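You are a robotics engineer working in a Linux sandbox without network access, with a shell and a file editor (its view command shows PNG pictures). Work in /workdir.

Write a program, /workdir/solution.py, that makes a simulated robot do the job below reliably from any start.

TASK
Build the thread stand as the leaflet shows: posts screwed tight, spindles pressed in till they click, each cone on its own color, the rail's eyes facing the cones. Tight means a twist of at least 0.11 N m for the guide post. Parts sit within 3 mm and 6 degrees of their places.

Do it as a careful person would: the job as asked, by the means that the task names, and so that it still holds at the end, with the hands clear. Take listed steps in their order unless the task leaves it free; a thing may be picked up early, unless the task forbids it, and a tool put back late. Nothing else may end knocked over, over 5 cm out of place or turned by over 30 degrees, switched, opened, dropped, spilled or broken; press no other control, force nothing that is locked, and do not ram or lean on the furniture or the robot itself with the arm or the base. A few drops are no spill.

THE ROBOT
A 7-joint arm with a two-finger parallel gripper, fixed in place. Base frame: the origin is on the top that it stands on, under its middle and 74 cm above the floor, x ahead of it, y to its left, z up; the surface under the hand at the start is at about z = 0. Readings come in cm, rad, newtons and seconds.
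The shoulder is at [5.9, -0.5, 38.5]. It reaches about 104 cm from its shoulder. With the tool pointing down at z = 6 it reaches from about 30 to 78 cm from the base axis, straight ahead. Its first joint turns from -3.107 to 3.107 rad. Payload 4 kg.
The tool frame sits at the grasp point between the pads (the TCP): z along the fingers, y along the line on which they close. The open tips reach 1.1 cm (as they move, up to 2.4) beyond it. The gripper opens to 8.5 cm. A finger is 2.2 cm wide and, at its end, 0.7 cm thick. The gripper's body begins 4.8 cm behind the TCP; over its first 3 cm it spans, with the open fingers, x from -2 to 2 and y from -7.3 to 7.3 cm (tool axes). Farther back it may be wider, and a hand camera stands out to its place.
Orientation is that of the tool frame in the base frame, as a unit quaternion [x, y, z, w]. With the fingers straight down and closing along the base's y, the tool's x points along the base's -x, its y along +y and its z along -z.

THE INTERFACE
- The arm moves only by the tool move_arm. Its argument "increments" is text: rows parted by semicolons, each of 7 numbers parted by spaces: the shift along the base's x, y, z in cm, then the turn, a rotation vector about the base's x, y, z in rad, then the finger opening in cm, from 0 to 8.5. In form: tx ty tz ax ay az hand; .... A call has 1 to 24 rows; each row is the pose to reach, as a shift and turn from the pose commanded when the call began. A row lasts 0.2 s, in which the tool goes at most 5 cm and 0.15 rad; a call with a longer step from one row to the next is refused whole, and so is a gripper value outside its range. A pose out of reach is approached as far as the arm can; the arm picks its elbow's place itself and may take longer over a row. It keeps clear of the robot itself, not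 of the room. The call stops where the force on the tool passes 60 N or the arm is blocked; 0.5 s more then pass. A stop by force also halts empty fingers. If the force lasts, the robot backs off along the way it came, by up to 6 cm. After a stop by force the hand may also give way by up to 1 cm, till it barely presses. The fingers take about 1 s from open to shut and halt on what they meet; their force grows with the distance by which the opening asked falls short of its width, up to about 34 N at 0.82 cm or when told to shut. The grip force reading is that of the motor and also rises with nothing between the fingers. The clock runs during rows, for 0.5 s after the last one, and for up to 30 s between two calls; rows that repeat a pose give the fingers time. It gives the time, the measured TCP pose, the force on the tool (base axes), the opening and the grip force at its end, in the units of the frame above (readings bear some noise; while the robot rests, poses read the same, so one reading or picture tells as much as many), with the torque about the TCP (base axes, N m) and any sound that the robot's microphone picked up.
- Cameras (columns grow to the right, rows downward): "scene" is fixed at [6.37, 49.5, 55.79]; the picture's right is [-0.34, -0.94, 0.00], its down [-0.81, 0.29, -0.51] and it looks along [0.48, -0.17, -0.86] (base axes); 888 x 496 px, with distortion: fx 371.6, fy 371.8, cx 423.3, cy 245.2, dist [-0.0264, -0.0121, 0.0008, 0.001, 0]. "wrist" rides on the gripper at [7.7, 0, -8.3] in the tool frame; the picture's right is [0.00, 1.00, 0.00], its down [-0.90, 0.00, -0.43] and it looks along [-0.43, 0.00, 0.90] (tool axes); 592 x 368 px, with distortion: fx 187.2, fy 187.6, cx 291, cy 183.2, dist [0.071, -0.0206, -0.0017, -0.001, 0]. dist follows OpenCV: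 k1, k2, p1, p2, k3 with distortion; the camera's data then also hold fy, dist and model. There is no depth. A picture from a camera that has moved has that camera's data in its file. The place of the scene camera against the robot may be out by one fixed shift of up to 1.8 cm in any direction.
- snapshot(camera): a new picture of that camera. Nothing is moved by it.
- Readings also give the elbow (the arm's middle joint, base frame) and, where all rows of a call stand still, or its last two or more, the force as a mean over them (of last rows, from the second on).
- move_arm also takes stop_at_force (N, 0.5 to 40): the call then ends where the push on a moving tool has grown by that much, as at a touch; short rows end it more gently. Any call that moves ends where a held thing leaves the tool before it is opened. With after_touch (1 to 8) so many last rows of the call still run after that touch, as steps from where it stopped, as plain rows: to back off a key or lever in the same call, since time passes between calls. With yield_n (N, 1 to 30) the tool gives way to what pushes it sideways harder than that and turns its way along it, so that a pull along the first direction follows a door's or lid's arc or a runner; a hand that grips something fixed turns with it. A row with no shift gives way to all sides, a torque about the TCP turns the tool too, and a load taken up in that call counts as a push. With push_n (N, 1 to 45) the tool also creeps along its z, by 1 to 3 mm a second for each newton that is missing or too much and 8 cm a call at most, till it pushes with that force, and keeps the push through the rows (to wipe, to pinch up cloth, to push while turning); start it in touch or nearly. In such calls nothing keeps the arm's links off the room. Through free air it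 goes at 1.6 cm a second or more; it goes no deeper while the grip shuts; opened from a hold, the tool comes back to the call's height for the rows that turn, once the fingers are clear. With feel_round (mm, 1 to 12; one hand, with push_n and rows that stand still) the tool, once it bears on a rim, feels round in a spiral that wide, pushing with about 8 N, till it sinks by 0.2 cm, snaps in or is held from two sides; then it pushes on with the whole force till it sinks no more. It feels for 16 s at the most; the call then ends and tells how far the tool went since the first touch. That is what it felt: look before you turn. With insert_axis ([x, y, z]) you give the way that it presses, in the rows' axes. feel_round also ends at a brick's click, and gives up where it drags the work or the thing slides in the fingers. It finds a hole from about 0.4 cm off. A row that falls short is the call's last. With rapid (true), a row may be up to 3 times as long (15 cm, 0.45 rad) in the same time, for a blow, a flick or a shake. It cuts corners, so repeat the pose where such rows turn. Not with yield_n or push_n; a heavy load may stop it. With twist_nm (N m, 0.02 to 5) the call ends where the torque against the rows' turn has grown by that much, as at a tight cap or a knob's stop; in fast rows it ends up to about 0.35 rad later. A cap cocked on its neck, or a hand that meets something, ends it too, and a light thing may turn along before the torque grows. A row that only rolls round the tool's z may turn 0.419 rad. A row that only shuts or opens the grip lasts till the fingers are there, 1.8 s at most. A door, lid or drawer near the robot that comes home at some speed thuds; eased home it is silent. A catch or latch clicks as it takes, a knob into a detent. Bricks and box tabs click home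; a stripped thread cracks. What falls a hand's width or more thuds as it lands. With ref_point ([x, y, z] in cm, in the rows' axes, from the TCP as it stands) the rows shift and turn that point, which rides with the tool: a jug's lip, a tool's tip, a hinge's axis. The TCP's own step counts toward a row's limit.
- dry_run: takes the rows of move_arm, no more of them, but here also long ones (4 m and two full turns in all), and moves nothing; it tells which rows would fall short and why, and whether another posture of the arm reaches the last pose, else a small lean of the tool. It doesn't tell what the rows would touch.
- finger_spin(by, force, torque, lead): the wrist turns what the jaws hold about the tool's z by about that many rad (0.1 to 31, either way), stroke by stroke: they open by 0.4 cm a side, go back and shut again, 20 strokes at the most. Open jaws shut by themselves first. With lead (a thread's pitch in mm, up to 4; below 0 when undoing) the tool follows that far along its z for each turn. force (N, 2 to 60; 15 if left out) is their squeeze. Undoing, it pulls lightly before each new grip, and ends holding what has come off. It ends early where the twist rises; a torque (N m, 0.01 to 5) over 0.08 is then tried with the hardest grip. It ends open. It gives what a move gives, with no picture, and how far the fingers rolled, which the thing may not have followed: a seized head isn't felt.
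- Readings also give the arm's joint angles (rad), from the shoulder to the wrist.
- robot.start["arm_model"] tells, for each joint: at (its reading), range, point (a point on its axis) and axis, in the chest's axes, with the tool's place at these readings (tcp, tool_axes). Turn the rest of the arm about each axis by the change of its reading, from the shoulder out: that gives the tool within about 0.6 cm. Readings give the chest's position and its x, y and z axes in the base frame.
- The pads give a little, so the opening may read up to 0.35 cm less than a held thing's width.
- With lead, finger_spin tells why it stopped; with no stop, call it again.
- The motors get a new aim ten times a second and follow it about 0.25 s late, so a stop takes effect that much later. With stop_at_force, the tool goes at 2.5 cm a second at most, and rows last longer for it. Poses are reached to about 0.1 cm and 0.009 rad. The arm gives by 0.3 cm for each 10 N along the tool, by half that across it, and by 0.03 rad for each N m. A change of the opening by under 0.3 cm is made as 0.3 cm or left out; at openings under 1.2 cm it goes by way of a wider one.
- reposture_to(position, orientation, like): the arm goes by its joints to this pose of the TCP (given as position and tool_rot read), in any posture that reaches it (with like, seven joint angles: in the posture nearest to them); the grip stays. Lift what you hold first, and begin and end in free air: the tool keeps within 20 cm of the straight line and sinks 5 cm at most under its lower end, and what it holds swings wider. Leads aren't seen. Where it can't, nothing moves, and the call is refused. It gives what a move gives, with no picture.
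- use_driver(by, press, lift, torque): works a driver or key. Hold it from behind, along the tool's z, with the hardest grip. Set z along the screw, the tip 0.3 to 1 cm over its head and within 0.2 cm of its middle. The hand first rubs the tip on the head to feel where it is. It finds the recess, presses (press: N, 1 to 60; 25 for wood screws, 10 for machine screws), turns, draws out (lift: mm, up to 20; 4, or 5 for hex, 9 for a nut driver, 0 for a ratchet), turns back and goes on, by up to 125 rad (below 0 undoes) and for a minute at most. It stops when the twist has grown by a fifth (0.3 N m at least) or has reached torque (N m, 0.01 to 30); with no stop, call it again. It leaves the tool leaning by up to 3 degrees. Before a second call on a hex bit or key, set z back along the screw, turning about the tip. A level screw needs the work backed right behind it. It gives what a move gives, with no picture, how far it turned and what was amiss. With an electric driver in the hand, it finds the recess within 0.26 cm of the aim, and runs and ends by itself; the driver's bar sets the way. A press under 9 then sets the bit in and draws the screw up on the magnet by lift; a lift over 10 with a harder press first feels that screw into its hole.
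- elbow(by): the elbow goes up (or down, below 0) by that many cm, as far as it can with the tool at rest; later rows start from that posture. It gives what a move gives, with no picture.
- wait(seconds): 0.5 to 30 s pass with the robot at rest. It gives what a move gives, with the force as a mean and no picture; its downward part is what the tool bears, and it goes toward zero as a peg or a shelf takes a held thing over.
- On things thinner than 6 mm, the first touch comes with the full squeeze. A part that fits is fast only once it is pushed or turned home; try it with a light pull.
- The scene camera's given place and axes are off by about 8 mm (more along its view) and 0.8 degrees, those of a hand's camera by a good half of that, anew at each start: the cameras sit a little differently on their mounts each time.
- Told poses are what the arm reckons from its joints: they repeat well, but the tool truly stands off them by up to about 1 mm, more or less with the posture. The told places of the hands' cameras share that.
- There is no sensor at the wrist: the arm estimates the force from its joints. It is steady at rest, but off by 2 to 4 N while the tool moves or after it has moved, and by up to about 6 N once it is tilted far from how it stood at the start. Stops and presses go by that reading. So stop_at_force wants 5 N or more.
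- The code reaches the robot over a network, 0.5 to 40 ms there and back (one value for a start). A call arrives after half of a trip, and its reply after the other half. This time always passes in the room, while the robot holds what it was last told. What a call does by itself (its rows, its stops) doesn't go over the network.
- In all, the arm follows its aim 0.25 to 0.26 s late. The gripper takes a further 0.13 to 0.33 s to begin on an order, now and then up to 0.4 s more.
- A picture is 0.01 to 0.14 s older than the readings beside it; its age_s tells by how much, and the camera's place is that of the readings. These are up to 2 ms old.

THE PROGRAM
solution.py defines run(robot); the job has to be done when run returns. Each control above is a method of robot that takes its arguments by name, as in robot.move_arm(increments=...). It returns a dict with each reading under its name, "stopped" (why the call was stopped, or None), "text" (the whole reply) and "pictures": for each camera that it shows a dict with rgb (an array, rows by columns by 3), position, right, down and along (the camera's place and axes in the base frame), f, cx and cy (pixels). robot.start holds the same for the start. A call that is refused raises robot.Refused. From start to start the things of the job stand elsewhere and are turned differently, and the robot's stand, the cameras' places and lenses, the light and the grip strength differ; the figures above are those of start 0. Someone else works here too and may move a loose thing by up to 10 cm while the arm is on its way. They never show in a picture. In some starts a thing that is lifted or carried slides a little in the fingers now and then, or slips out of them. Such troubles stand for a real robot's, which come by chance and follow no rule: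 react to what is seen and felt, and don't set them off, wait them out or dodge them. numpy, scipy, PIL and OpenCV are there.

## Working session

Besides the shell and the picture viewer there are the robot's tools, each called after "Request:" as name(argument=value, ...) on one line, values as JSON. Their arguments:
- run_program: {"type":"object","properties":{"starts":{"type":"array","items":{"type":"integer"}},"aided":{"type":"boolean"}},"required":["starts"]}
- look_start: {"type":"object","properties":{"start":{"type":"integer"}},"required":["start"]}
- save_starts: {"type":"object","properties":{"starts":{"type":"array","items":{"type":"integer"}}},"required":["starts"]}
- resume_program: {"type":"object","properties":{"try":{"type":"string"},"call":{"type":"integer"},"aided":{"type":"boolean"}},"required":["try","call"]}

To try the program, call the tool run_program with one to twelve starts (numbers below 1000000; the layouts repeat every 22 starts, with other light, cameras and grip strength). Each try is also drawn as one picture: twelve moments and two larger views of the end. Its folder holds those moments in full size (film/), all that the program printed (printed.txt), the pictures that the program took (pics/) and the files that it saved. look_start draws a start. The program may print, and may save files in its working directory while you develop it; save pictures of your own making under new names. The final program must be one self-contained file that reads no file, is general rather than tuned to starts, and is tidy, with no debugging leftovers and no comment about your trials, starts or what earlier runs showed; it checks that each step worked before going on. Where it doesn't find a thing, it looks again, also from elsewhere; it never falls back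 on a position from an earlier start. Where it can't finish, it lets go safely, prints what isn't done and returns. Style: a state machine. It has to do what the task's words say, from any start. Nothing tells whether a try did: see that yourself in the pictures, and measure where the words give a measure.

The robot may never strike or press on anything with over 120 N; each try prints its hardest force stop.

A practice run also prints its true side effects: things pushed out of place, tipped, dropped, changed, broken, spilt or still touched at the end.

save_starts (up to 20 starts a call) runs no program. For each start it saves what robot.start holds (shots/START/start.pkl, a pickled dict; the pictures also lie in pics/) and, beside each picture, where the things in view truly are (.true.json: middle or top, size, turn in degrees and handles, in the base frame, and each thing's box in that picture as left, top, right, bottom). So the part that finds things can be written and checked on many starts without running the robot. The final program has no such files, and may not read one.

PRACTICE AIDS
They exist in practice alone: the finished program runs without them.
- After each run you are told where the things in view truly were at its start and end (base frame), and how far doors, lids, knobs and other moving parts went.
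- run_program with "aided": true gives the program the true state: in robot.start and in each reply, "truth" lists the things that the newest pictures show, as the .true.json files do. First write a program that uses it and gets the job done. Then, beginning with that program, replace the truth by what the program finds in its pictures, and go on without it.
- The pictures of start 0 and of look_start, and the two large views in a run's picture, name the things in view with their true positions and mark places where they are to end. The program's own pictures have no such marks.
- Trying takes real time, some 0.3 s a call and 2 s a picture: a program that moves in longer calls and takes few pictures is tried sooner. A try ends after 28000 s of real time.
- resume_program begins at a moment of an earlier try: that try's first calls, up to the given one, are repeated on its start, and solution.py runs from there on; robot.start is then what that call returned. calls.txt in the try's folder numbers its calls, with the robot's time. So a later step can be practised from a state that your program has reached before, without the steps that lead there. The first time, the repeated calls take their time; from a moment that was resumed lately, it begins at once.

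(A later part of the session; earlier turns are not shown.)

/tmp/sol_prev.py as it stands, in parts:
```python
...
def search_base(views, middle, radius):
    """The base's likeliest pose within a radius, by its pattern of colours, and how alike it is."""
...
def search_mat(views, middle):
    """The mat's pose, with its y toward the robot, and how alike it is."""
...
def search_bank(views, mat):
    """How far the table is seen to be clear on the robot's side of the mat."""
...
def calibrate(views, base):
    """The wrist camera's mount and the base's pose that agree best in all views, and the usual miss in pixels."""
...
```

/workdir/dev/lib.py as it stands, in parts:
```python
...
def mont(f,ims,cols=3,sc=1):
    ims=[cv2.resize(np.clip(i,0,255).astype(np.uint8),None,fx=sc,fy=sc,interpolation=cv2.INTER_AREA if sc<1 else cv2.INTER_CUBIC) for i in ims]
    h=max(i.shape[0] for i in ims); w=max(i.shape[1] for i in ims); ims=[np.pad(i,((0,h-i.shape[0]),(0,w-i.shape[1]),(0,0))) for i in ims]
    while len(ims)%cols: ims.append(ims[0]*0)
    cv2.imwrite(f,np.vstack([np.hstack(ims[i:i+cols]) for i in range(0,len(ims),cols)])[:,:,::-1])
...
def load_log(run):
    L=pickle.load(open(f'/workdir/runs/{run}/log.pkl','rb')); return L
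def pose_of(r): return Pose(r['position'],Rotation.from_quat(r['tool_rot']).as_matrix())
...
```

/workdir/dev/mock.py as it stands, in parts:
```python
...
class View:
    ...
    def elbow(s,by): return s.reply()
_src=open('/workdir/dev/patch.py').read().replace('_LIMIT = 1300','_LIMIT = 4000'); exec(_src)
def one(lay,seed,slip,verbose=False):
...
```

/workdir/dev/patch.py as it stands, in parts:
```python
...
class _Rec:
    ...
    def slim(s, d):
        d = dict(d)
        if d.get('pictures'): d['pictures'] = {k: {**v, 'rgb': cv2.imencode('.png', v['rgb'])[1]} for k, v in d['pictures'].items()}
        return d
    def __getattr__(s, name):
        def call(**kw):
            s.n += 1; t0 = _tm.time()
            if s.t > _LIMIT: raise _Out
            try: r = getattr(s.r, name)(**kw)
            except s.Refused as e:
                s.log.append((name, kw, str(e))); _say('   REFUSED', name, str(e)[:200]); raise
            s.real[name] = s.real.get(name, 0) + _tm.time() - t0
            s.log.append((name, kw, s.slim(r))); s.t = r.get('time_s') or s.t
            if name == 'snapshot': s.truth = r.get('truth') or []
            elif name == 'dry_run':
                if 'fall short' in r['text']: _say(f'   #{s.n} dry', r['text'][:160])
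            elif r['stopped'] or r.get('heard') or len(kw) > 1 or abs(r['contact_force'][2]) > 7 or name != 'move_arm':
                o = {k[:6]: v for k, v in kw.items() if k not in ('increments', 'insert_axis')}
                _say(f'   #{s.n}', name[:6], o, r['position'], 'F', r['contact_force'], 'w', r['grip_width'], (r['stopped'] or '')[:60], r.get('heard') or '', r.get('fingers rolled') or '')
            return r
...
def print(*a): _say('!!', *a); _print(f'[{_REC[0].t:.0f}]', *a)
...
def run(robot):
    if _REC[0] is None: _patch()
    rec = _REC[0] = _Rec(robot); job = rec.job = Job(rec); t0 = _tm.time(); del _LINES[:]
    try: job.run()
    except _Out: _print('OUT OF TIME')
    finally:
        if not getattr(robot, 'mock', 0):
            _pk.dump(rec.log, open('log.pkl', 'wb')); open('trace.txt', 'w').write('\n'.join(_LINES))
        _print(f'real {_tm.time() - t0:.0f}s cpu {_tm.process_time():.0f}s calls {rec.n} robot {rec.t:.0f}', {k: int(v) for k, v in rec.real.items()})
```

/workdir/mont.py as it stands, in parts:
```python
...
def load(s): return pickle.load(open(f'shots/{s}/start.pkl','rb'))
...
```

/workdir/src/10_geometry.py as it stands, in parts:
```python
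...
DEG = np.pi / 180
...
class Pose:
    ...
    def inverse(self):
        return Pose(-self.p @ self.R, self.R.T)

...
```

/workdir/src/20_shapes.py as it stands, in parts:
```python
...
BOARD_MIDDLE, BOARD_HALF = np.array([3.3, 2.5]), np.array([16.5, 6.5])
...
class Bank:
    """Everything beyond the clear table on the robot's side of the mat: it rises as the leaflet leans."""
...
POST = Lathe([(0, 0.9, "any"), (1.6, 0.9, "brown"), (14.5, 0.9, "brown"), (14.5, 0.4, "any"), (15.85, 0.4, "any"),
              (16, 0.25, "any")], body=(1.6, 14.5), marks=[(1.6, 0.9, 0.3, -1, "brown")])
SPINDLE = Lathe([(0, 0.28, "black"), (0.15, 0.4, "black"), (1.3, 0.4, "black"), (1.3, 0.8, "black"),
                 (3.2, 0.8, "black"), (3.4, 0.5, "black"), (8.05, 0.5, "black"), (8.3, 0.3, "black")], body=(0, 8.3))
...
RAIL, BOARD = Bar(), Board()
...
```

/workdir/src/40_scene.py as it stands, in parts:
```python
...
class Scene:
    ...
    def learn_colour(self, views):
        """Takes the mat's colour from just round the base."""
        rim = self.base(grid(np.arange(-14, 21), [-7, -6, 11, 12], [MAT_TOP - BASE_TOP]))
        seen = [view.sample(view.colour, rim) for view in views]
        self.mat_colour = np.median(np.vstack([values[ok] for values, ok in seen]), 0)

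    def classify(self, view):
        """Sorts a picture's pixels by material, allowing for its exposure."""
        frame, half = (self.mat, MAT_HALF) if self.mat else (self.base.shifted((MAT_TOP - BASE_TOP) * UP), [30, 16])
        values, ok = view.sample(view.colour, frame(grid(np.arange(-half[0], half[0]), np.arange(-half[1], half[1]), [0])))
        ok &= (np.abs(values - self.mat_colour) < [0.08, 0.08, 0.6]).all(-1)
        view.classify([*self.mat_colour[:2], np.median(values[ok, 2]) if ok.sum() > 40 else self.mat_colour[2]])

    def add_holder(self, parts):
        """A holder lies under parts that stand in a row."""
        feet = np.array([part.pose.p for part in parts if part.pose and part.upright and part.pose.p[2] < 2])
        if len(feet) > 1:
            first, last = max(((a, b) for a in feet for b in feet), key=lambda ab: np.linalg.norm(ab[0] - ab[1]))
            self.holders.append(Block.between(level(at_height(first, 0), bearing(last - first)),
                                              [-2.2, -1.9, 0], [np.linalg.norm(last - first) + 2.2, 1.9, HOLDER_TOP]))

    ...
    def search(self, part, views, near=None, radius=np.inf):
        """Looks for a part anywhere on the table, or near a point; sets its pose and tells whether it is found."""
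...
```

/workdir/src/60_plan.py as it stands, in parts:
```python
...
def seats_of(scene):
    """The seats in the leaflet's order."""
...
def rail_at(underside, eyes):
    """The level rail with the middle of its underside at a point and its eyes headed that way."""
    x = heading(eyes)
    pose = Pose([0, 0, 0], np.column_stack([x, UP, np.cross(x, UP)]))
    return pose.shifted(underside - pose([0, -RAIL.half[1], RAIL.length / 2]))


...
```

Request:
run_program(starts=[8,1,2,5], aided=true)

```text
start 8: the program ran to its end; ended at 1070 s after 679 calls; force stops 0; side effects: none; picture: runs/017_start8/film.png
truly, at the start (base frame, cm): thread stand base middle [32.8, 45.2, 3.2], turned 136.0 degrees; quilting cone middle [8.4, 71.8, 6.0], turned -8.0 degrees; quilting cone middle [13.4, 49.3, 6.0], turned -127.0 degrees; quilting cone middle [27.9, 79.4, 6.0], turned 175.0 degrees; thread guide rail middle [42.9, 58.3, 2.0], turned 156.0 degrees; round pincushion middle [32.0, 70.7, 3.4], turned 116.0 degrees; cone spindle middle [58.0, 35.2, 5.6], turned -44.0 degrees; cone spindle middle [52.7, 29.9, 5.6], turned -44.0 degrees; cone spindle middle [47.5, 24.5, 5.6], turned -44.0 degrees; guide post middle [60.2, 24.6, 9.3], turned -44.0 degrees; guide post middle [53.9, 18.2, 9.3], turned -44.0 degrees; thread stand leaflet middle [17.2, 19.0, 13.3], turned 130.0 degrees
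truly, at the end (base frame, cm): thread stand base middle [32.8, 45.2, 3.2], turned 136.0 degrees; quilting cone middle [42.7, 39.0, 8.6], turned -52.0 degrees; quilting cone middle [36.8, 44.6, 8.6], turned -142.0 degrees; quilting cone middle [31.0, 50.4, 8.6], turned -107.0 degrees; thread guide rail middle [32.8, 40.4, 19.1], turned 136.0 degrees; round pincushion middle [25.1, 55.6, 6.0], turned 51.0 degrees; guide post middle [24.7, 46.8, 11.9], turned 0.0 degrees; guide post middle [39.3, 32.6, 11.9], turned -27.0 degrees; thread stand project board middle [35.9, 48.4, 1.4], turned 136.0 degrees; thread stand leaflet middle [17.2, 19.0, 13.3], turned 130.0 degrees
guide@220 guide@368 spind@395 spind@423 [436] carry: the spindle slipped out of the fingers
[485] the spindle has slid in the fingers, or the base has moved
spind@555 [582] the pink cone is not plainly in its seat
[593] the pink cone is not where it was
pink@608 [639] the yellow cone is not plainly in its seat
yello@696 [728] the blue cone is not plainly in its seat
blue@747 pincu@773 rail@801 [806] the yellow cone is not plainly in its seat
[878] the yellow cone is not where it was
[1070] Not done: the yellow cone on its spindle
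real 5015s cpu 183s calls 679 robot 1070 {'snapshot': 181, 'dry_run': 507, 'move_arm': 3016, 'finger_spin': 1083}

start 1: the program ran to its end; ended at 902 s after 521 calls; force stops 0; side effects: none; picture: runs/017_start1/film.png
truly, at the start (base frame, cm): thread stand base middle [37.4, 40.5, 3.2], turned 135.0 degrees; quilting cone middle [1.7, 77.0, 2.2], turned 31.0 degrees; quilting cone middle [9.7, 60.2, 6.0], turned -157.0 degrees; quilting cone middle [32.9, 73.3, 6.0], turned 85.0 degrees; thread guide rail middle [48.7, 51.9, 2.0], turned 135.0 degrees; round pincushion middle [20.2, 80.4, 3.4], turned 100.0 degrees; cone spindle middle [62.5, 30.4, 5.6], turned -45.0 degrees; cone spindle middle [57.3, 25.1, 5.6], turned -45.0 degrees; cone spindle middle [52.0, 19.7, 5.6], turned -45.0 degrees; guide post middle [64.7, 19.8, 9.3], turned -45.0 degrees; guide post middle [58.4, 13.4, 9.3], turned -45.0 degrees
truly, at the end (base frame, cm): thread stand base middle [37.4, 40.5, 3.2], turned 135.0 degrees; quilting cone middle [47.4, 34.4, 8.6], turned 137.0 degrees; quilting cone middle [41.6, 40.1, 8.6], turned 144.0 degrees; quilting cone middle [35.9, 45.8, 8.6], turned 132.0 degrees; thread guide rail middle [35.6, 34.2, 18.1], turned 122.0 degrees; round pincushion middle [29.8, 51.0, 6.0], turned 46.0 degrees; guide post middle [29.3, 42.2, 11.9], turned 0.0 degrees; guide post middle [43.8, 27.8, 11.9], turned -30.0 degrees; thread stand leaflet middle [12.2, 23.1, 13.3], turned 125.0 degrees; thread stand project board middle [40.6, 43.7, 1.4], turned 135.0 degrees
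guide@213 guide@361 spind@388 spind@414 spind@441 [516] the pink cone has slid in the fingers, or the base has moved
[562] the pink cone has slid in the fingers, or the base has moved
pink@616 yello@650 blue@681 [700] the pincushion has slid in the fingers, or the base has moved
[702] the pincushion has slid in the fingers, or the base has moved
[702] carry: there is no free way for the hand
[737] the pincushion is hard to make out in the fingers
pincu@742 [779] the rail is not plainly in its seat
[812] the rail is not plainly in its seat
[824] make_plan: there is no way to grip the rail
[832] make_plan: there is no way to grip the rail
[846] make_plan: there is no way to grip the rail
[859] make_plan: there is no way to grip the rail
[868] make_plan: there is no way to grip the rail
[881] make_plan: there is no way to grip the rail
[883] inspect: there is no place to look from
[884] make_plan: there is no way to grip the rail
[886] inspect: there is no place to look from
[888] make_plan: there is no way to grip the rail
[890] inspect: there is no place to look from
[892] make_plan: there is no way to grip the rail
[894] inspect: there is no place to look from
[895] make_plan: there is no way to grip the rail
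[897] inspect: there is no place to look from
[899] make_plan: there is no way to grip the rail
[901] inspect: there is no place to look from
[902] Not done: the rail on the posts' pins
real 3950s cpu 72s calls 521 robot 902 {'snapshot': 117, 'dry_run': 174, 'move_arm': 2544, 'finger_spin': 939, 'elbow': 54}

start 2: the program ran to its end; ended at 684 s after 438 calls; force stops 0; side effects: none; picture: runs/017_start2/film.png
truly, at the start (base frame, cm): thread stand base middle [48.3, 36.3, 3.2], turned 134.0 degrees; quilting cone middle [30.8, 57.1, 6.0], turned 16.0 degrees; quilting cone middle [49.6, 66.6, 6.0], turned -63.0 degrees; quilting cone middle [40.2, 64.9, 6.0], turned 132.0 degrees; thread guide rail middle [64.2, 39.9, 2.0], turned 115.0 degrees; round pincushion middle [24.1, 79.1, 2.2], turned -130.0 degrees; cone spindle middle [73.3, 25.8, 5.6], turned -46.0 degrees; cone spindle middle [68.0, 20.6, 5.6], turned -46.0 degrees; cone spindle middle [62.6, 15.3, 5.6], turned -46.0 degrees; guide post middle [75.3, 15.2, 9.3], turned -46.0 degrees; guide post middle [68.9, 8.9, 9.3], turned -46.0 degrees; thread stand leaflet middle [26.3, 19.5, 13.3], turned 133.0 degrees; thread stand project board middle [51.5, 39.5, 1.4], turned 134.0 degrees
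truly, at the end (base frame, cm): thread stand base middle [48.3, 36.3, 3.2], turned 134.0 degrees; quilting cone middle [58.0, 29.8, 8.6], turned -28.0 degrees; quilting cone middle [52.7, 35.7, 8.6], turned -93.0 degrees; quilting cone middle [40.2, 64.9, 6.0], turned 132.0 degrees; thread guide rail middle [64.2, 39.9, 2.0], turned 115.0 degrees; round pincushion middle [24.1, 79.1, 2.2], turned -130.0 degrees; cone spindle middle [46.7, 41.6, 6.8], turned -15.0 degrees; guide post middle [40.3, 38.1, 11.9], turned 1.0 degrees; guide post middle [54.6, 23.5, 11.9], turned -30.0 degrees
guide@224 guide@371 spind@396 spind@422 spind@449 [456] grip: the hand met something on its way to the pink cone
pink@491 [507] the yellow cone has slid in the fingers, or the base has moved
[519] the yellow cone is not plainly in its seat
[546] the yellow cone is not where it was
[549] inspect: there is no place to look from
[552] inspect: there is no place to look from
[556] the yellow cone is not where it was
[559] inspect: there is no place to look from
[562] inspect: there is no place to look from
[567] the yellow cone is not where it was
[570] inspect: there is no place to look from
[572] inspect: there is no place to look from
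[577] the yellow cone is not where it was
[580] inspect: there is no place to look from
[583] inspect: there is no place to look from
[587] the yellow cone is not where it was
[590] inspect: there is no place to look from
[593] inspect: there is no place to look from
[598] the yellow cone is not where it was
[602] inspect: there is no place to look from
[605] inspect: there is no place to look from
[610] the yellow cone is not where it was
[613] inspect: there is no place to look from
[615] inspect: there is no place to look from
[620] the yellow cone is not where it was
[624] inspect: there is no place to look from
[626] inspect: there is no place to look from
[631] the yellow cone is not where it was
[634] inspect: there is no place to look from
[637] inspect: there is no place to look from
[643] the yellow cone is not where it was
[646] inspect: there is no place to look from
[649] inspect: there is no place to look from
[654] the yellow cone is not where it was
[657] inspect: there is no place to look from
[660] inspect: there is no place to look from
[665] the yellow cone is not where it was
[668] inspect: there is no place to look from
[671] inspect: there is no place to look from
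[676] the yellow cone is not where it was
[679] inspect: there is no place to look from
[682] inspect: there is no place to look from
[684] Not done: the yellow cone on its spindle; the blue cone on its spindle; the pincushion in the brass ring; the rail on the posts' pins
real 2948s cpu 72s calls 438 robot 684 {'snapshot': 97, 'dry_run': 111, 'move_arm': 1565, 'finger_spin': 1050}

start 5: the program ran to its end; ended at 773 s after 474 calls; force stops 0; side effects: none; picture: runs/017_start5/film.png
truly, at the start (base frame, cm): thread stand base middle [40.4, 43.0, 3.2], turned 135.0 degrees; quilting cone middle [21.9, 84.9, 6.0], turned -129.0 degrees; quilting cone middle [19.2, 48.0, 6.0], turned 109.0 degrees; quilting cone middle [36.1, 72.3, 6.0], turned -151.0 degrees; thread guide rail middle [51.8, 54.2, 2.0], turned 135.0 degrees; round pincushion middle [44.6, 70.8, 3.4], turned 144.0 degrees; cone spindle middle [65.4, 32.6, 5.6], turned -45.0 degrees; cone spindle middle [60.1, 27.3, 5.6], turned -45.0 degrees; cone spindle middle [54.7, 22.0, 5.6], turned -45.0 degrees; guide post middle [67.5, 22.0, 9.3], turned -45.0 degrees; guide post middle [61.0, 15.6, 9.3], turned -45.0 degrees; thread stand leaflet middle [14.4, 28.8, 13.3], turned 129.0 degrees
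truly, at the end (base frame, cm): thread stand base middle [40.4, 43.0, 3.2], turned 135.0 degrees; quilting cone middle [50.1, 36.7, 8.6], turned 103.0 degrees; quilting cone middle [44.6, 42.5, 8.6], turned 63.0 degrees; quilting cone middle [36.1, 72.3, 6.0], turned -151.0 degrees; thread guide rail middle [51.8, 54.3, 2.0], turned 135.0 degrees; round pincushion middle [44.6, 70.9, 3.4], turned 144.0 degrees; cone spindle middle [38.7, 48.3, 6.8], turned -14.0 degrees; guide post middle [32.4, 44.8, 11.9], turned -1.0 degrees; guide post middle [46.7, 30.3, 11.9], turned -30.0 degrees
guide@213 guide@361 spind@385 spind@413 spind@440 [477] the pink cone has slid in the fingers, or the base has moved
[480] the pink cone has slid in the fingers, or the base has moved
[482] the pink cone has slid in the fingers, or the base has moved
[494] the pink cone is not plainly in its seat
pink@541 [569] the yellow cone is not plainly in its seat
[592] inspect: there is no place to look from
[594] inspect: there is no place to look from
[603] the yellow cone is not where it was
[607] inspect: there is no place to look from
[609] inspect: there is no place to look from
[618] the yellow cone is not where it was
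[621] inspect: there is no place to look from
[624] inspect: there is no place to look from
[632] the yellow cone is not where it was
[636] inspect: there is no place to look from
[639] inspect: there is no place to look from
[647] the yellow cone is not where it was
[650] inspect: there is no place to look from
[653] inspect: there is no place to look from
[661] the yellow cone is not where it was
[664] inspect: there is no place to look from
[667] inspect: there is no place to look from
[675] the yellow cone is not where it was
[679] inspect: there is no place to look from
[682] inspect: there is no place to look from
[690] the yellow cone is not where it was
[694] inspect: there is no place to look from
[696] inspect: there is no place to look from
[706] the yellow cone is not where it was
[710] inspect: there is no place to look from
[712] inspect: there is no place to look from
[720] the yellow cone is not where it was
[724] inspect: there is no place to look from
[727] inspect: there is no place to look from
[735] the yellow cone is not where it was
[739] inspect: there is no place to look from
[741] inspect: there is no place to look from
[750] the yellow cone is not where it was
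[754] inspect: there is no place to look from
[757] inspect: there is no place to look from
[765] the yellow cone is not where it was
[769] inspect: there is no place to look from
[772] inspect: there is no place to look from
[773] Not done: the yellow cone on its spindle; the blue cone on its spindle; the pincushion in the brass ring; the rail on the posts' pins
real 3238s cpu 111s calls 474 robot 773 {'snapshot': 102, 'dry_run': 128, 'move_arm': 1794, 'finger_spin': 1050}
```

```bash
cd /workdir; ls runs | tail -5
```

```text
016_start8
017_start1
017_start2
017_start5
017_start8
```

```bash
cd /workdir; ls runs/017_start8; awk '/== accept/{n++} n>=5' runs/017_start8/trace.txt | grep -v "== choose\|== make_plan\|== accept" | cut -c1-210 | head -150
```

```text
calls.txt
film
film.png
pics
printed.txt
solution.pyawk: fatal: cannot open file `runs/017_start8/trace.txt' for reading: No such file or directory
```

View /workdir/runs/017_start8/film.png

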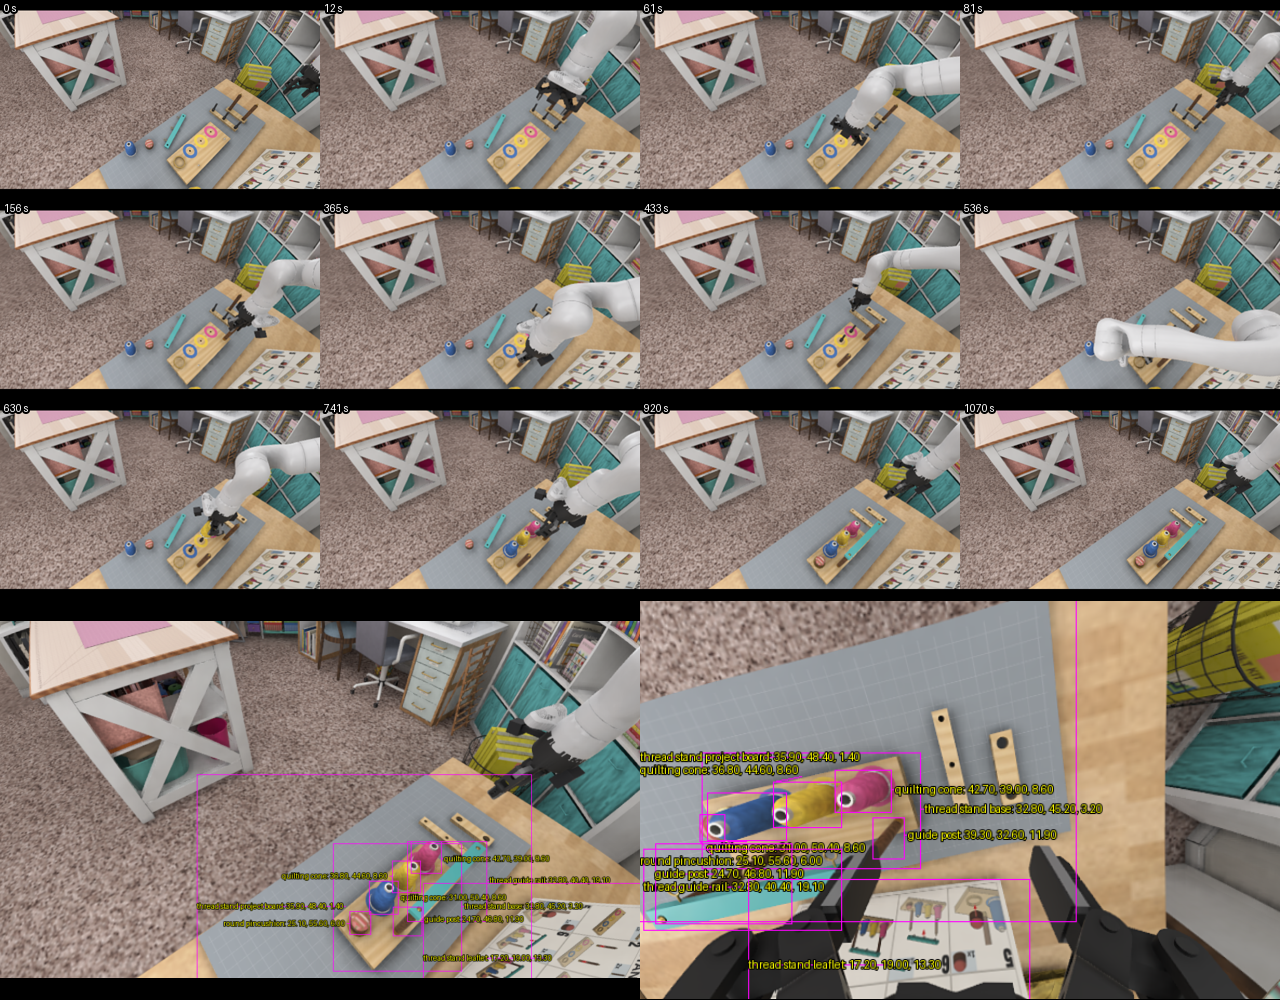

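```bash
cd /workdir && ls -la runs/017_start*/ runs/015_start8 runs/016_start8; ls runs/017_start8/pics | wc -l; ls runs/017_start8/pics | head; sed -n 1,12p runs/017_start8/calls.txt; tail -5 runs/017_start8/printed.txt; cat runs/017_start8/pics/$(ls runs/017_start8/pics | grep json | sed -n 8p)
```

```text
runs/015_start8:
total 53284
drwxr-xr-x  4 agent agent     4096 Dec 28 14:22 .
drwxr-xr-x 31 agent agent     4096 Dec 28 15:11 ..
-rw-r--r--  1 agent agent    27875 Jan  1  1970 calls.txt
drwxr-xr-x  2 agent agent     4096 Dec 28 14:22 film
-rw-r--r--  1 agent agent  1762388 Jan  1  1970 film.png
-rw-r--r--  1 agent agent 52585624 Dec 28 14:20 log.pkl
drwxr-xr-x  2 agent agent    12288 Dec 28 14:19 pics
-rw-r--r--  1 agent agent    63826 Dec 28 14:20 printed.txt
-rw-r--r--  1 agent agent    84521 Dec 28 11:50 solution.py

runs/016_start8:
total 1692
drwxr-xr-x  4 agent agent    4096 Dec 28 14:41 .
drwxr-xr-x 31 agent agent    4096 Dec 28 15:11 ..
-rw-r--r--  1 agent agent    2609 Jan  1  1970 calls.txt
drwxr-xr-x  2 agent agent    4096 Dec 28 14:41 film
-rw-r--r--  1 agent agent 1701690 Jan  1  1970 film.png
drwxr-xr-x  2 agent agent    4096 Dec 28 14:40 pics
-rw-r--r--  1 agent agent    2889 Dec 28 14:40 printed.txt
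-rw-r--r--  1 agent agent    1305 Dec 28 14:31 solution.py

runs/017_start1/:
total 1792
drwxr-xr-x  4 agent agent    4096 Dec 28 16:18 .
drwxr-xr-x 31 agent agent    4096 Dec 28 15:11 ..
-rw-r--r--  1 agent agent   10625 Jan  1  1970 calls.txt
drwxr-xr-x  2 agent agent    4096 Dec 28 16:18 film
-rw-r--r--  1 agent agent 1695923 Jan  1  1970 film.png
drwxr-xr-x  2 agent agent   12288 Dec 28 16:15 pics
-rw-r--r--  1 agent agent    1539 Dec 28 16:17 printed.txt
-rw-r--r--  1 agent agent   91783 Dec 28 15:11 solution.py

runs/017_start2/:
total 1924
drwxr-xr-x  4 agent agent    4096 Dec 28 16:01 .
drwxr-xr-x 31 agent agent    4096 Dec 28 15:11 ..
-rw-r--r--  1 agent agent    8919 Jan  1  1970 calls.txt
drwxr-xr-x  2 agent agent    4096 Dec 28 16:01 film
-rw-r--r--  1 agent agent 1839307 Jan  1  1970 film.png
drwxr-xr-x  2 agent agent    4096 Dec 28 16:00 pics
-rw-r--r--  1 agent agent    2233 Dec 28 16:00 printed.txt
-rw-r--r--  1 agent agent   91783 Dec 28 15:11 solution.py

runs/017_start5/:
total 1796
drwxr-xr-x  4 agent agent    4096 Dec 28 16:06 .
drwxr-xr-x 31 agent agent    4096 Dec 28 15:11 ..
-rw-r--r--  1 agent agent    9667 Jan  1  1970 calls.txt
drwxr-xr-x  2 agent agent    4096 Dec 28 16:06 film
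-rw-r--r--  1 agent agent 1702235 Jan  1  1970 film.png
drwxr-xr-x  2 agent agent   12288 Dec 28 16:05 pics
-rw-r--r--  1 agent agent    2309 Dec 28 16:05 printed.txt
-rw-r--r--  1 agent agent   91783 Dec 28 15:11 solution.py

runs/017_start8/:
total 1908
drwxr-xr-x  4 agent agent    4096 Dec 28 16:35 .
drwxr-xr-x 31 agent agent    4096 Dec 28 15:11 ..
-rw-r--r--  1 agent agent   13933 Jan  1  1970 calls.txt
drwxr-xr-x  2 agent agent    4096 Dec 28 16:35 film
-rw-r--r--  1 agent agent 1812312 Jan  1  1970 film.png
drwxr-xr-x  2 agent agent   12288 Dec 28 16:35 pics
-rw-r--r--  1 agent agent     650 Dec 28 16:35 printed.txt
-rw-r--r--  1 agent agent   91783 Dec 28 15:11 solution.py
306
000_scene.json
000_scene.png
000_wrist.json
000_wrist.png
001_scene.json
001_scene.png
006_wrist.json
006_wrist.png
010_wrist.json
010_wrist.png
1 0.1 s snapshot
2 0.4 s dry_run
3 0.5 s dry_run
4 5.8 s move_arm
5 5.8 s snapshot
6 6.1 s dry_run
7 6.1 s dry_run
8 7.8 s move_arm
9 7.8 s snapshot
10 7.9 s dry_run
11 7.9 s dry_run
12 12.4 s move_arm
yello@696 [728] the blue cone is not plainly in its seat
blue@747 pincu@773 rail@801 [806] the yellow cone is not plainly in its seat
[878] the yellow cone is not where it was
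[1070] Not done: the yellow cone on its spindle
real 5015s cpu 183s calls 679 robot 1070 {'snapshot': 181, 'dry_run': 507, 'move_arm': 3016, 'finger_spin': 1083}
{"position": [12.05, 57.4, 40.95], "right": [0.9947, -0.1027, 0.0014], "down": [-0.1001, -0.9666, 0.2356], "along": [-0.0228, -0.2345, -0.9718], "f": 187.2, "cx": 291.0, "cy": 183.2, "fy": 187.6, "dist": [0.071, -0.0206, -0.0017, -0.001, 0], "model": "radial", "age_s": 0.039}
```

```bash
cd /workdir && python3 - <<'E'
s=open('dev/patch.py').read()
s=s.replace("if not getattr(robot, 'mock', 0):","if type(robot).__name__ != 'World':")
s=s.replace("if d.get('pictures'): d['pictures'] = {k: {**v, 'rgb': cv2.imencode('.png', v['rgb'])[1]} for k, v in d['pictures'].items()}","if d.get('pictures'): d['pictures'] = {k: {**v, 'rgb': None} for k, v in d['pictures'].items()}")
open('dev/patch.py','w').write(s)
E
cat >> dev/lib.py <<'E'
class Run:
    """pictures of a try, by call number"""
    def __init__(s,run):
        s.d=f'/workdir/runs/{run}'; s.calls={int(l.split()[0]):(float(l.split()[1]),l.split()[3]) for l in open(s.d+'/calls.txt') if l.split()[0].isdigit()}
        files=sorted(glob.glob(s.d+'/pics/*.png'),key=lambda f:int(f.split('/')[-1].split('_')[0]))[2:]
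        s.files=dict(zip([n for n,c in s.calls.items() if c[1]=='snapshot'],files))
        s.start=int(run.split('start')[1]); s.L=None
        import os
        if os.path.exists(s.d+'/log.pkl'): s.L=pickle.load(open(s.d+'/log.pkl','rb')); st=s.L[0][2]
        else: st=pickle.load(open(f'/workdir/shots/{s.start}/start.pkl','rb'))
        w=st['pictures']['wrist']; u,_,vt=np.linalg.svd(np.column_stack([w['right'],w['down'],w['along']]))
        s.cam=pose_of(st).inverse()@Pose(w['position'],u@vt); s.S=None
    def pic(s,n):
        p=json.load(open(s.files[n][:-4]+'.json')); p['rgb']=cv2.imread(s.files[n])[:,:,::-1]; return p
    def reply(s,n):
        while not (isinstance(s.L[n][2],dict) and 'position' in s.L[n][2]): n-=1
        return s.L[n][2]
    def view(s,n,opening=8.5):
        p=s.pic(n); u,_,vt=np.linalg.svd(np.column_stack([p['right'],p['down'],p['along']]))
        tool=Pose(p['position'],u@vt)@s.cam.inverse()
        if s.L: tool,opening=pose_of(s.reply(n)),s.reply(n)['grip_width']
        v=View(p,s.S.mount if s.S else np.zeros(6),tool,opening)
        if s.S and s.S.mat_colour is not None: s.S.classify(v)
        return v
    def near(s,t0,t1=None): return [n for n in s.files if t0<=s.calls[n][0]<=(t1 or t0+1)]
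    def scene(s):
        import os
        S=s.S=Scene(); ns=[n for n in s.files if 'wrist' in s.files[n]][:10]; vs=[s.view(n) for n in ns]; f=s.d+'/scene.pkl'
        if os.path.exists(f):
            d=pickle.load(open(f,'rb')); S.mount,S.mat_colour=d['mount'],d['mc']; S.base,S.mat=Pose(*d['base']),Pose(*d['mat']); S.bank=Bank(S.mat,*d['bank'])
            for p,q in zip(S.parts,d['parts']): p.pose=Pose(*q)
        else:
            S.base=search_base(vs[:1],vs[0].pose([0,0,40]),35)[0]; S.learn_colour(vs[:6]); [S.classify(v) for v in vs]
            S.mount,S.base,m=calibrate(vs,S.base); S.mat=search_mat(vs[:6],S.base([*BOARD_MIDDLE,0]))[0]; S.bank=search_bank(vs[:6],S.mat)
            for p in S.parts: S.search(p,vs[:6])
            pickle.dump(dict(mount=S.mount,mc=S.mat_colour,base=(S.base.p,S.base.R),mat=(S.mat.p,S.mat.R),bank=(S.bank.stations,S.bank.clear),parts=[(p.pose.p,p.pose.R) for p in S.parts]),open(f,'wb'))
        S.add_holder(S.posts); S.add_holder(S.spindles); S.surveyed=True
        return S
    def build(s,k):
        """puts the first k parts in their seats"""
        S=s.S
        for seat,p in list(zip(seats_of(S),[*S.posts,*S.spindles,*S.cones.values(),S.cushion,S.rail]))[:k]:
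            z={POST:0,SPINDLE:-1.25}.get(p.shape,seat.home); pt=S.base([*seat.place,z])
            p.pose=rail_at(pt,S.base.yaw-np.pi/2) if p.shape is RAIL else Pose(pt); p.home=p.done=True
    def sheet(s,ns,f='/workdir/v/a.png',cols=3,sc=.72):
        ims=[]
        for n in ns:
            im=s.pic(n)['rgb'].copy(); cv2.putText(im,f'#{n} t={s.calls[n][0]:.0f}',(5,22),0,.7,(255,255,0),2); ims.append(im)
        mont(f,ims,cols,sc)
E
cat > /tmp/p1.py <<'E'
exec(open('/workdir/dev/lib.py').read())
for r in sys.argv[1:]:
    R=Run(r); S=R.scene(); print(r,S.mount,S.base.p,S.base.yaw/DEG,[(n,R.calls[n][0]) for n in R.near(440,830)])
E
export OMP_NUM_THREADS=1; (python3 /tmp/p1.py 017_start8 017_start1 & python3 /tmp/p1.py 017_start2 017_start5; wait); grep RESULT /tmp/mb0.txt /tmp/mb1.txt | cut -d: -f2- | cut -c1-200 | grep -c OK;  grep -c RESULT /tmp/mb0.txt /tmp/mb1.txt
```

```text
017_start8 [ 0.035 -0.377  0.272 -0.005 -0.001 -0.004] [36.964 44.678  3.935] 135.54282450662322 [(138, 441.7), (142, 443.6), (146, 449.9), (154, 463.0), (159, 483.4), (161, 484.7), (165, 487.4), (170, 507.6), (172, 508.9), (176, 528.4), (178, 529.7), (183, 535.9), (187, 540.9), (198, 554.9), (202, 559.6), (209, 572.2), (215, 581.9), (220, 585.0), (224, 586.8), (228, 592.6), (233, 596.1), (237, 597.9), (241, 602.3), (245, 604.5), (249, 608.2), (253, 617.6), (260, 630.0), (265, 639.1), (270, 642.1), (274, 644.0), (278, 649.7), (282, 651.9), (286, 655.7), (290, 662.1), (294, 664.0), (298, 668.6), (302, 670.9), (306, 674.5), (310, 680.1), (314, 684.8), (319, 692.5), (323, 696.0), (327, 705.1), (334, 717.9), (340, 728.2), (345, 731.2), (349, 733.3), (353, 741.3), (357, 743.5), (361, 747.4), (365, 756.6), (372, 766.8), (378, 773.4), (383, 777.1), (387, 779.1), (391, 783.3), (398, 793.2), (400, 794.7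), (403, 798.5), (406, 801.1), (411, 804.4), (415, 806.2), (419, 808.5), (423, 810.7), (428, 819.7), (432, 822.0), (436, 825.6)]
017_start1 [-0.078 -0.206 -0.861 -0.003 -0.008  0.   ] [41.508 39.897  3.872] 135.16243176518756 [(140, 441.0), (145, 447.1), (149, 450.5), (153, 459.9), (161, 474.1), (170, 484.0), (174, 486.1), (179, 496.0), (188, 516.3), (192, 527.3), (201, 538.4), (205, 540.9), (209, 544.6), (217, 562.0), (221, 573.3), (230, 583.8), (234, 585.8), (238, 589.4), (246, 607.5), (252, 616.5), (257, 626.5), (265, 640.6), (271, 650.6), (276, 659.7), (283, 671.3), (289, 681.4), (293, 689.3), (300, 700.4), (303, 702.6), (339, 708.7), (348, 716.9), (352, 721.2), (356, 727.5), (363, 736.7), (368, 742.5), (374, 749.1), (378, 751.1), (382, 755.6), (389, 765.5), (391, 767.0), (394, 769.9), (398, 772.9), (401, 776.2), (404, 778.9), (409, 782.2), (413, 784.4), (417, 788.9), (424, 799.0), (426, 800.8), (429, 803.8), (432, 806.8), (435, 811.7), (440, 818.1), (444, 821.1), (451, 829.0)]
017_start2 [ 0.105 -0.201 -0.087 -0.001  0.006  0.005] [52.305 35.561  3.805] 134.4116739188943 [(140, 448.7), (144, 452.8), (153, 460.9), (157, 462.9), (161, 468.4), (168, 480.7), (174, 491.0), (178, 495.7), (185, 507.2), (189, 509.7), (193, 516.2), (196, 519.2), (201, 522.3), (205, 524.1), (209, 530.4), (213, 532.7), (217, 536.5), (221, 545.8), (226, 548.8), (232, 551.5), (238, 556.4), (243, 559.5), (249, 562.1), (255, 566.8), (260, 569.6), (266, 572.3), (272, 577.2), (277, 580.0), (283, 582.8), (289, 587.4), (294, 590.4), (300, 593.1), (306, 598.4), (311, 601.7), (317, 604.6), (323, 609.5), (328, 612.6), (334, 615.3), (340, 620.4), (345, 623.6), (351, 626.3), (357, 631.2), (362, 634.5), (368, 637.4), (374, 642.6), (379, 645.9), (385, 648.7), (391, 653.8), (396, 656.9), (402, 659.8), (408, 664.8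), (413, 668.0), (419, 670.6), (425, 675.9), (430, 679.4), (436, 682.1)]
017_start5 [ 0.145  0.137 -0.614  0.006  0.002 -0.006] [44.61  42.473  3.89 ] 134.51346836000712 [(142, 440.2), (146, 445.3), (154, 459.2), (158, 465.7), (160, 469.2), (164, 474.5), (166, 476.8), (170, 479.6), (174, 482.5), (177, 484.3), (182, 493.6), (187, 497.2), (191, 499.2), (195, 508.0), (199, 510.2), (203, 513.9), (207, 521.9), (214, 531.1), (220, 540.8), (224, 546.6), (231, 558.9), (237, 568.8), (242, 571.8), (246, 573.8), (250, 580.7), (254, 583.1), (258, 586.7), (262, 591.5), (268, 594.1), (274, 603.1), (279, 606.8), (285, 609.5), (291, 617.6), (296, 621.4), (302, 624.2), (308, 632.5), (313, 636.2), (319, 638.9), (325, 646.7), (330, 650.3), (336, 652.9), (342, 660.8), (347, 664.4), (353, 667.0), (359, 675.2), (364, 678.9), (370, 681.6), (376, 689.9), (381, 693.6), (387, 696.3), (393, 706.0), (398, 709.7), (404, 712.3), (410, 720.4), (415, 724.1), (421, 726.8), (427, 735.1), (432, 738.8), (438, 741.4), (444, 749.9), (449, 754.1), (455, 756.7), (461, 764.9), (466, 769.1), (472, 771.7)]
53
/tmp/mb0.txt:36
/tmp/mb1.txt:36
```

```bash
cd /workdir && export OMP_NUM_THREADS=1; cat > /tmp/p2.py <<'E'
exec(open('/workdir/dev/lib.py').read())
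R=Run('017_start5'); R.sheet([146,154,158,160,164,166,170,174,177,182,187,191,195,199,203,207,214,220,224,231,237,242,246,250],cols=4,sc=.66)
R=Run('017_start1'); R.sheet([382,389,391,394,398,401,404,409,413,417,424,426,429,432,435,440],'/workdir/v/b.png',cols=4,sc=.66)
E
python3 /tmp/p2.py
```

```text
(no output)
```

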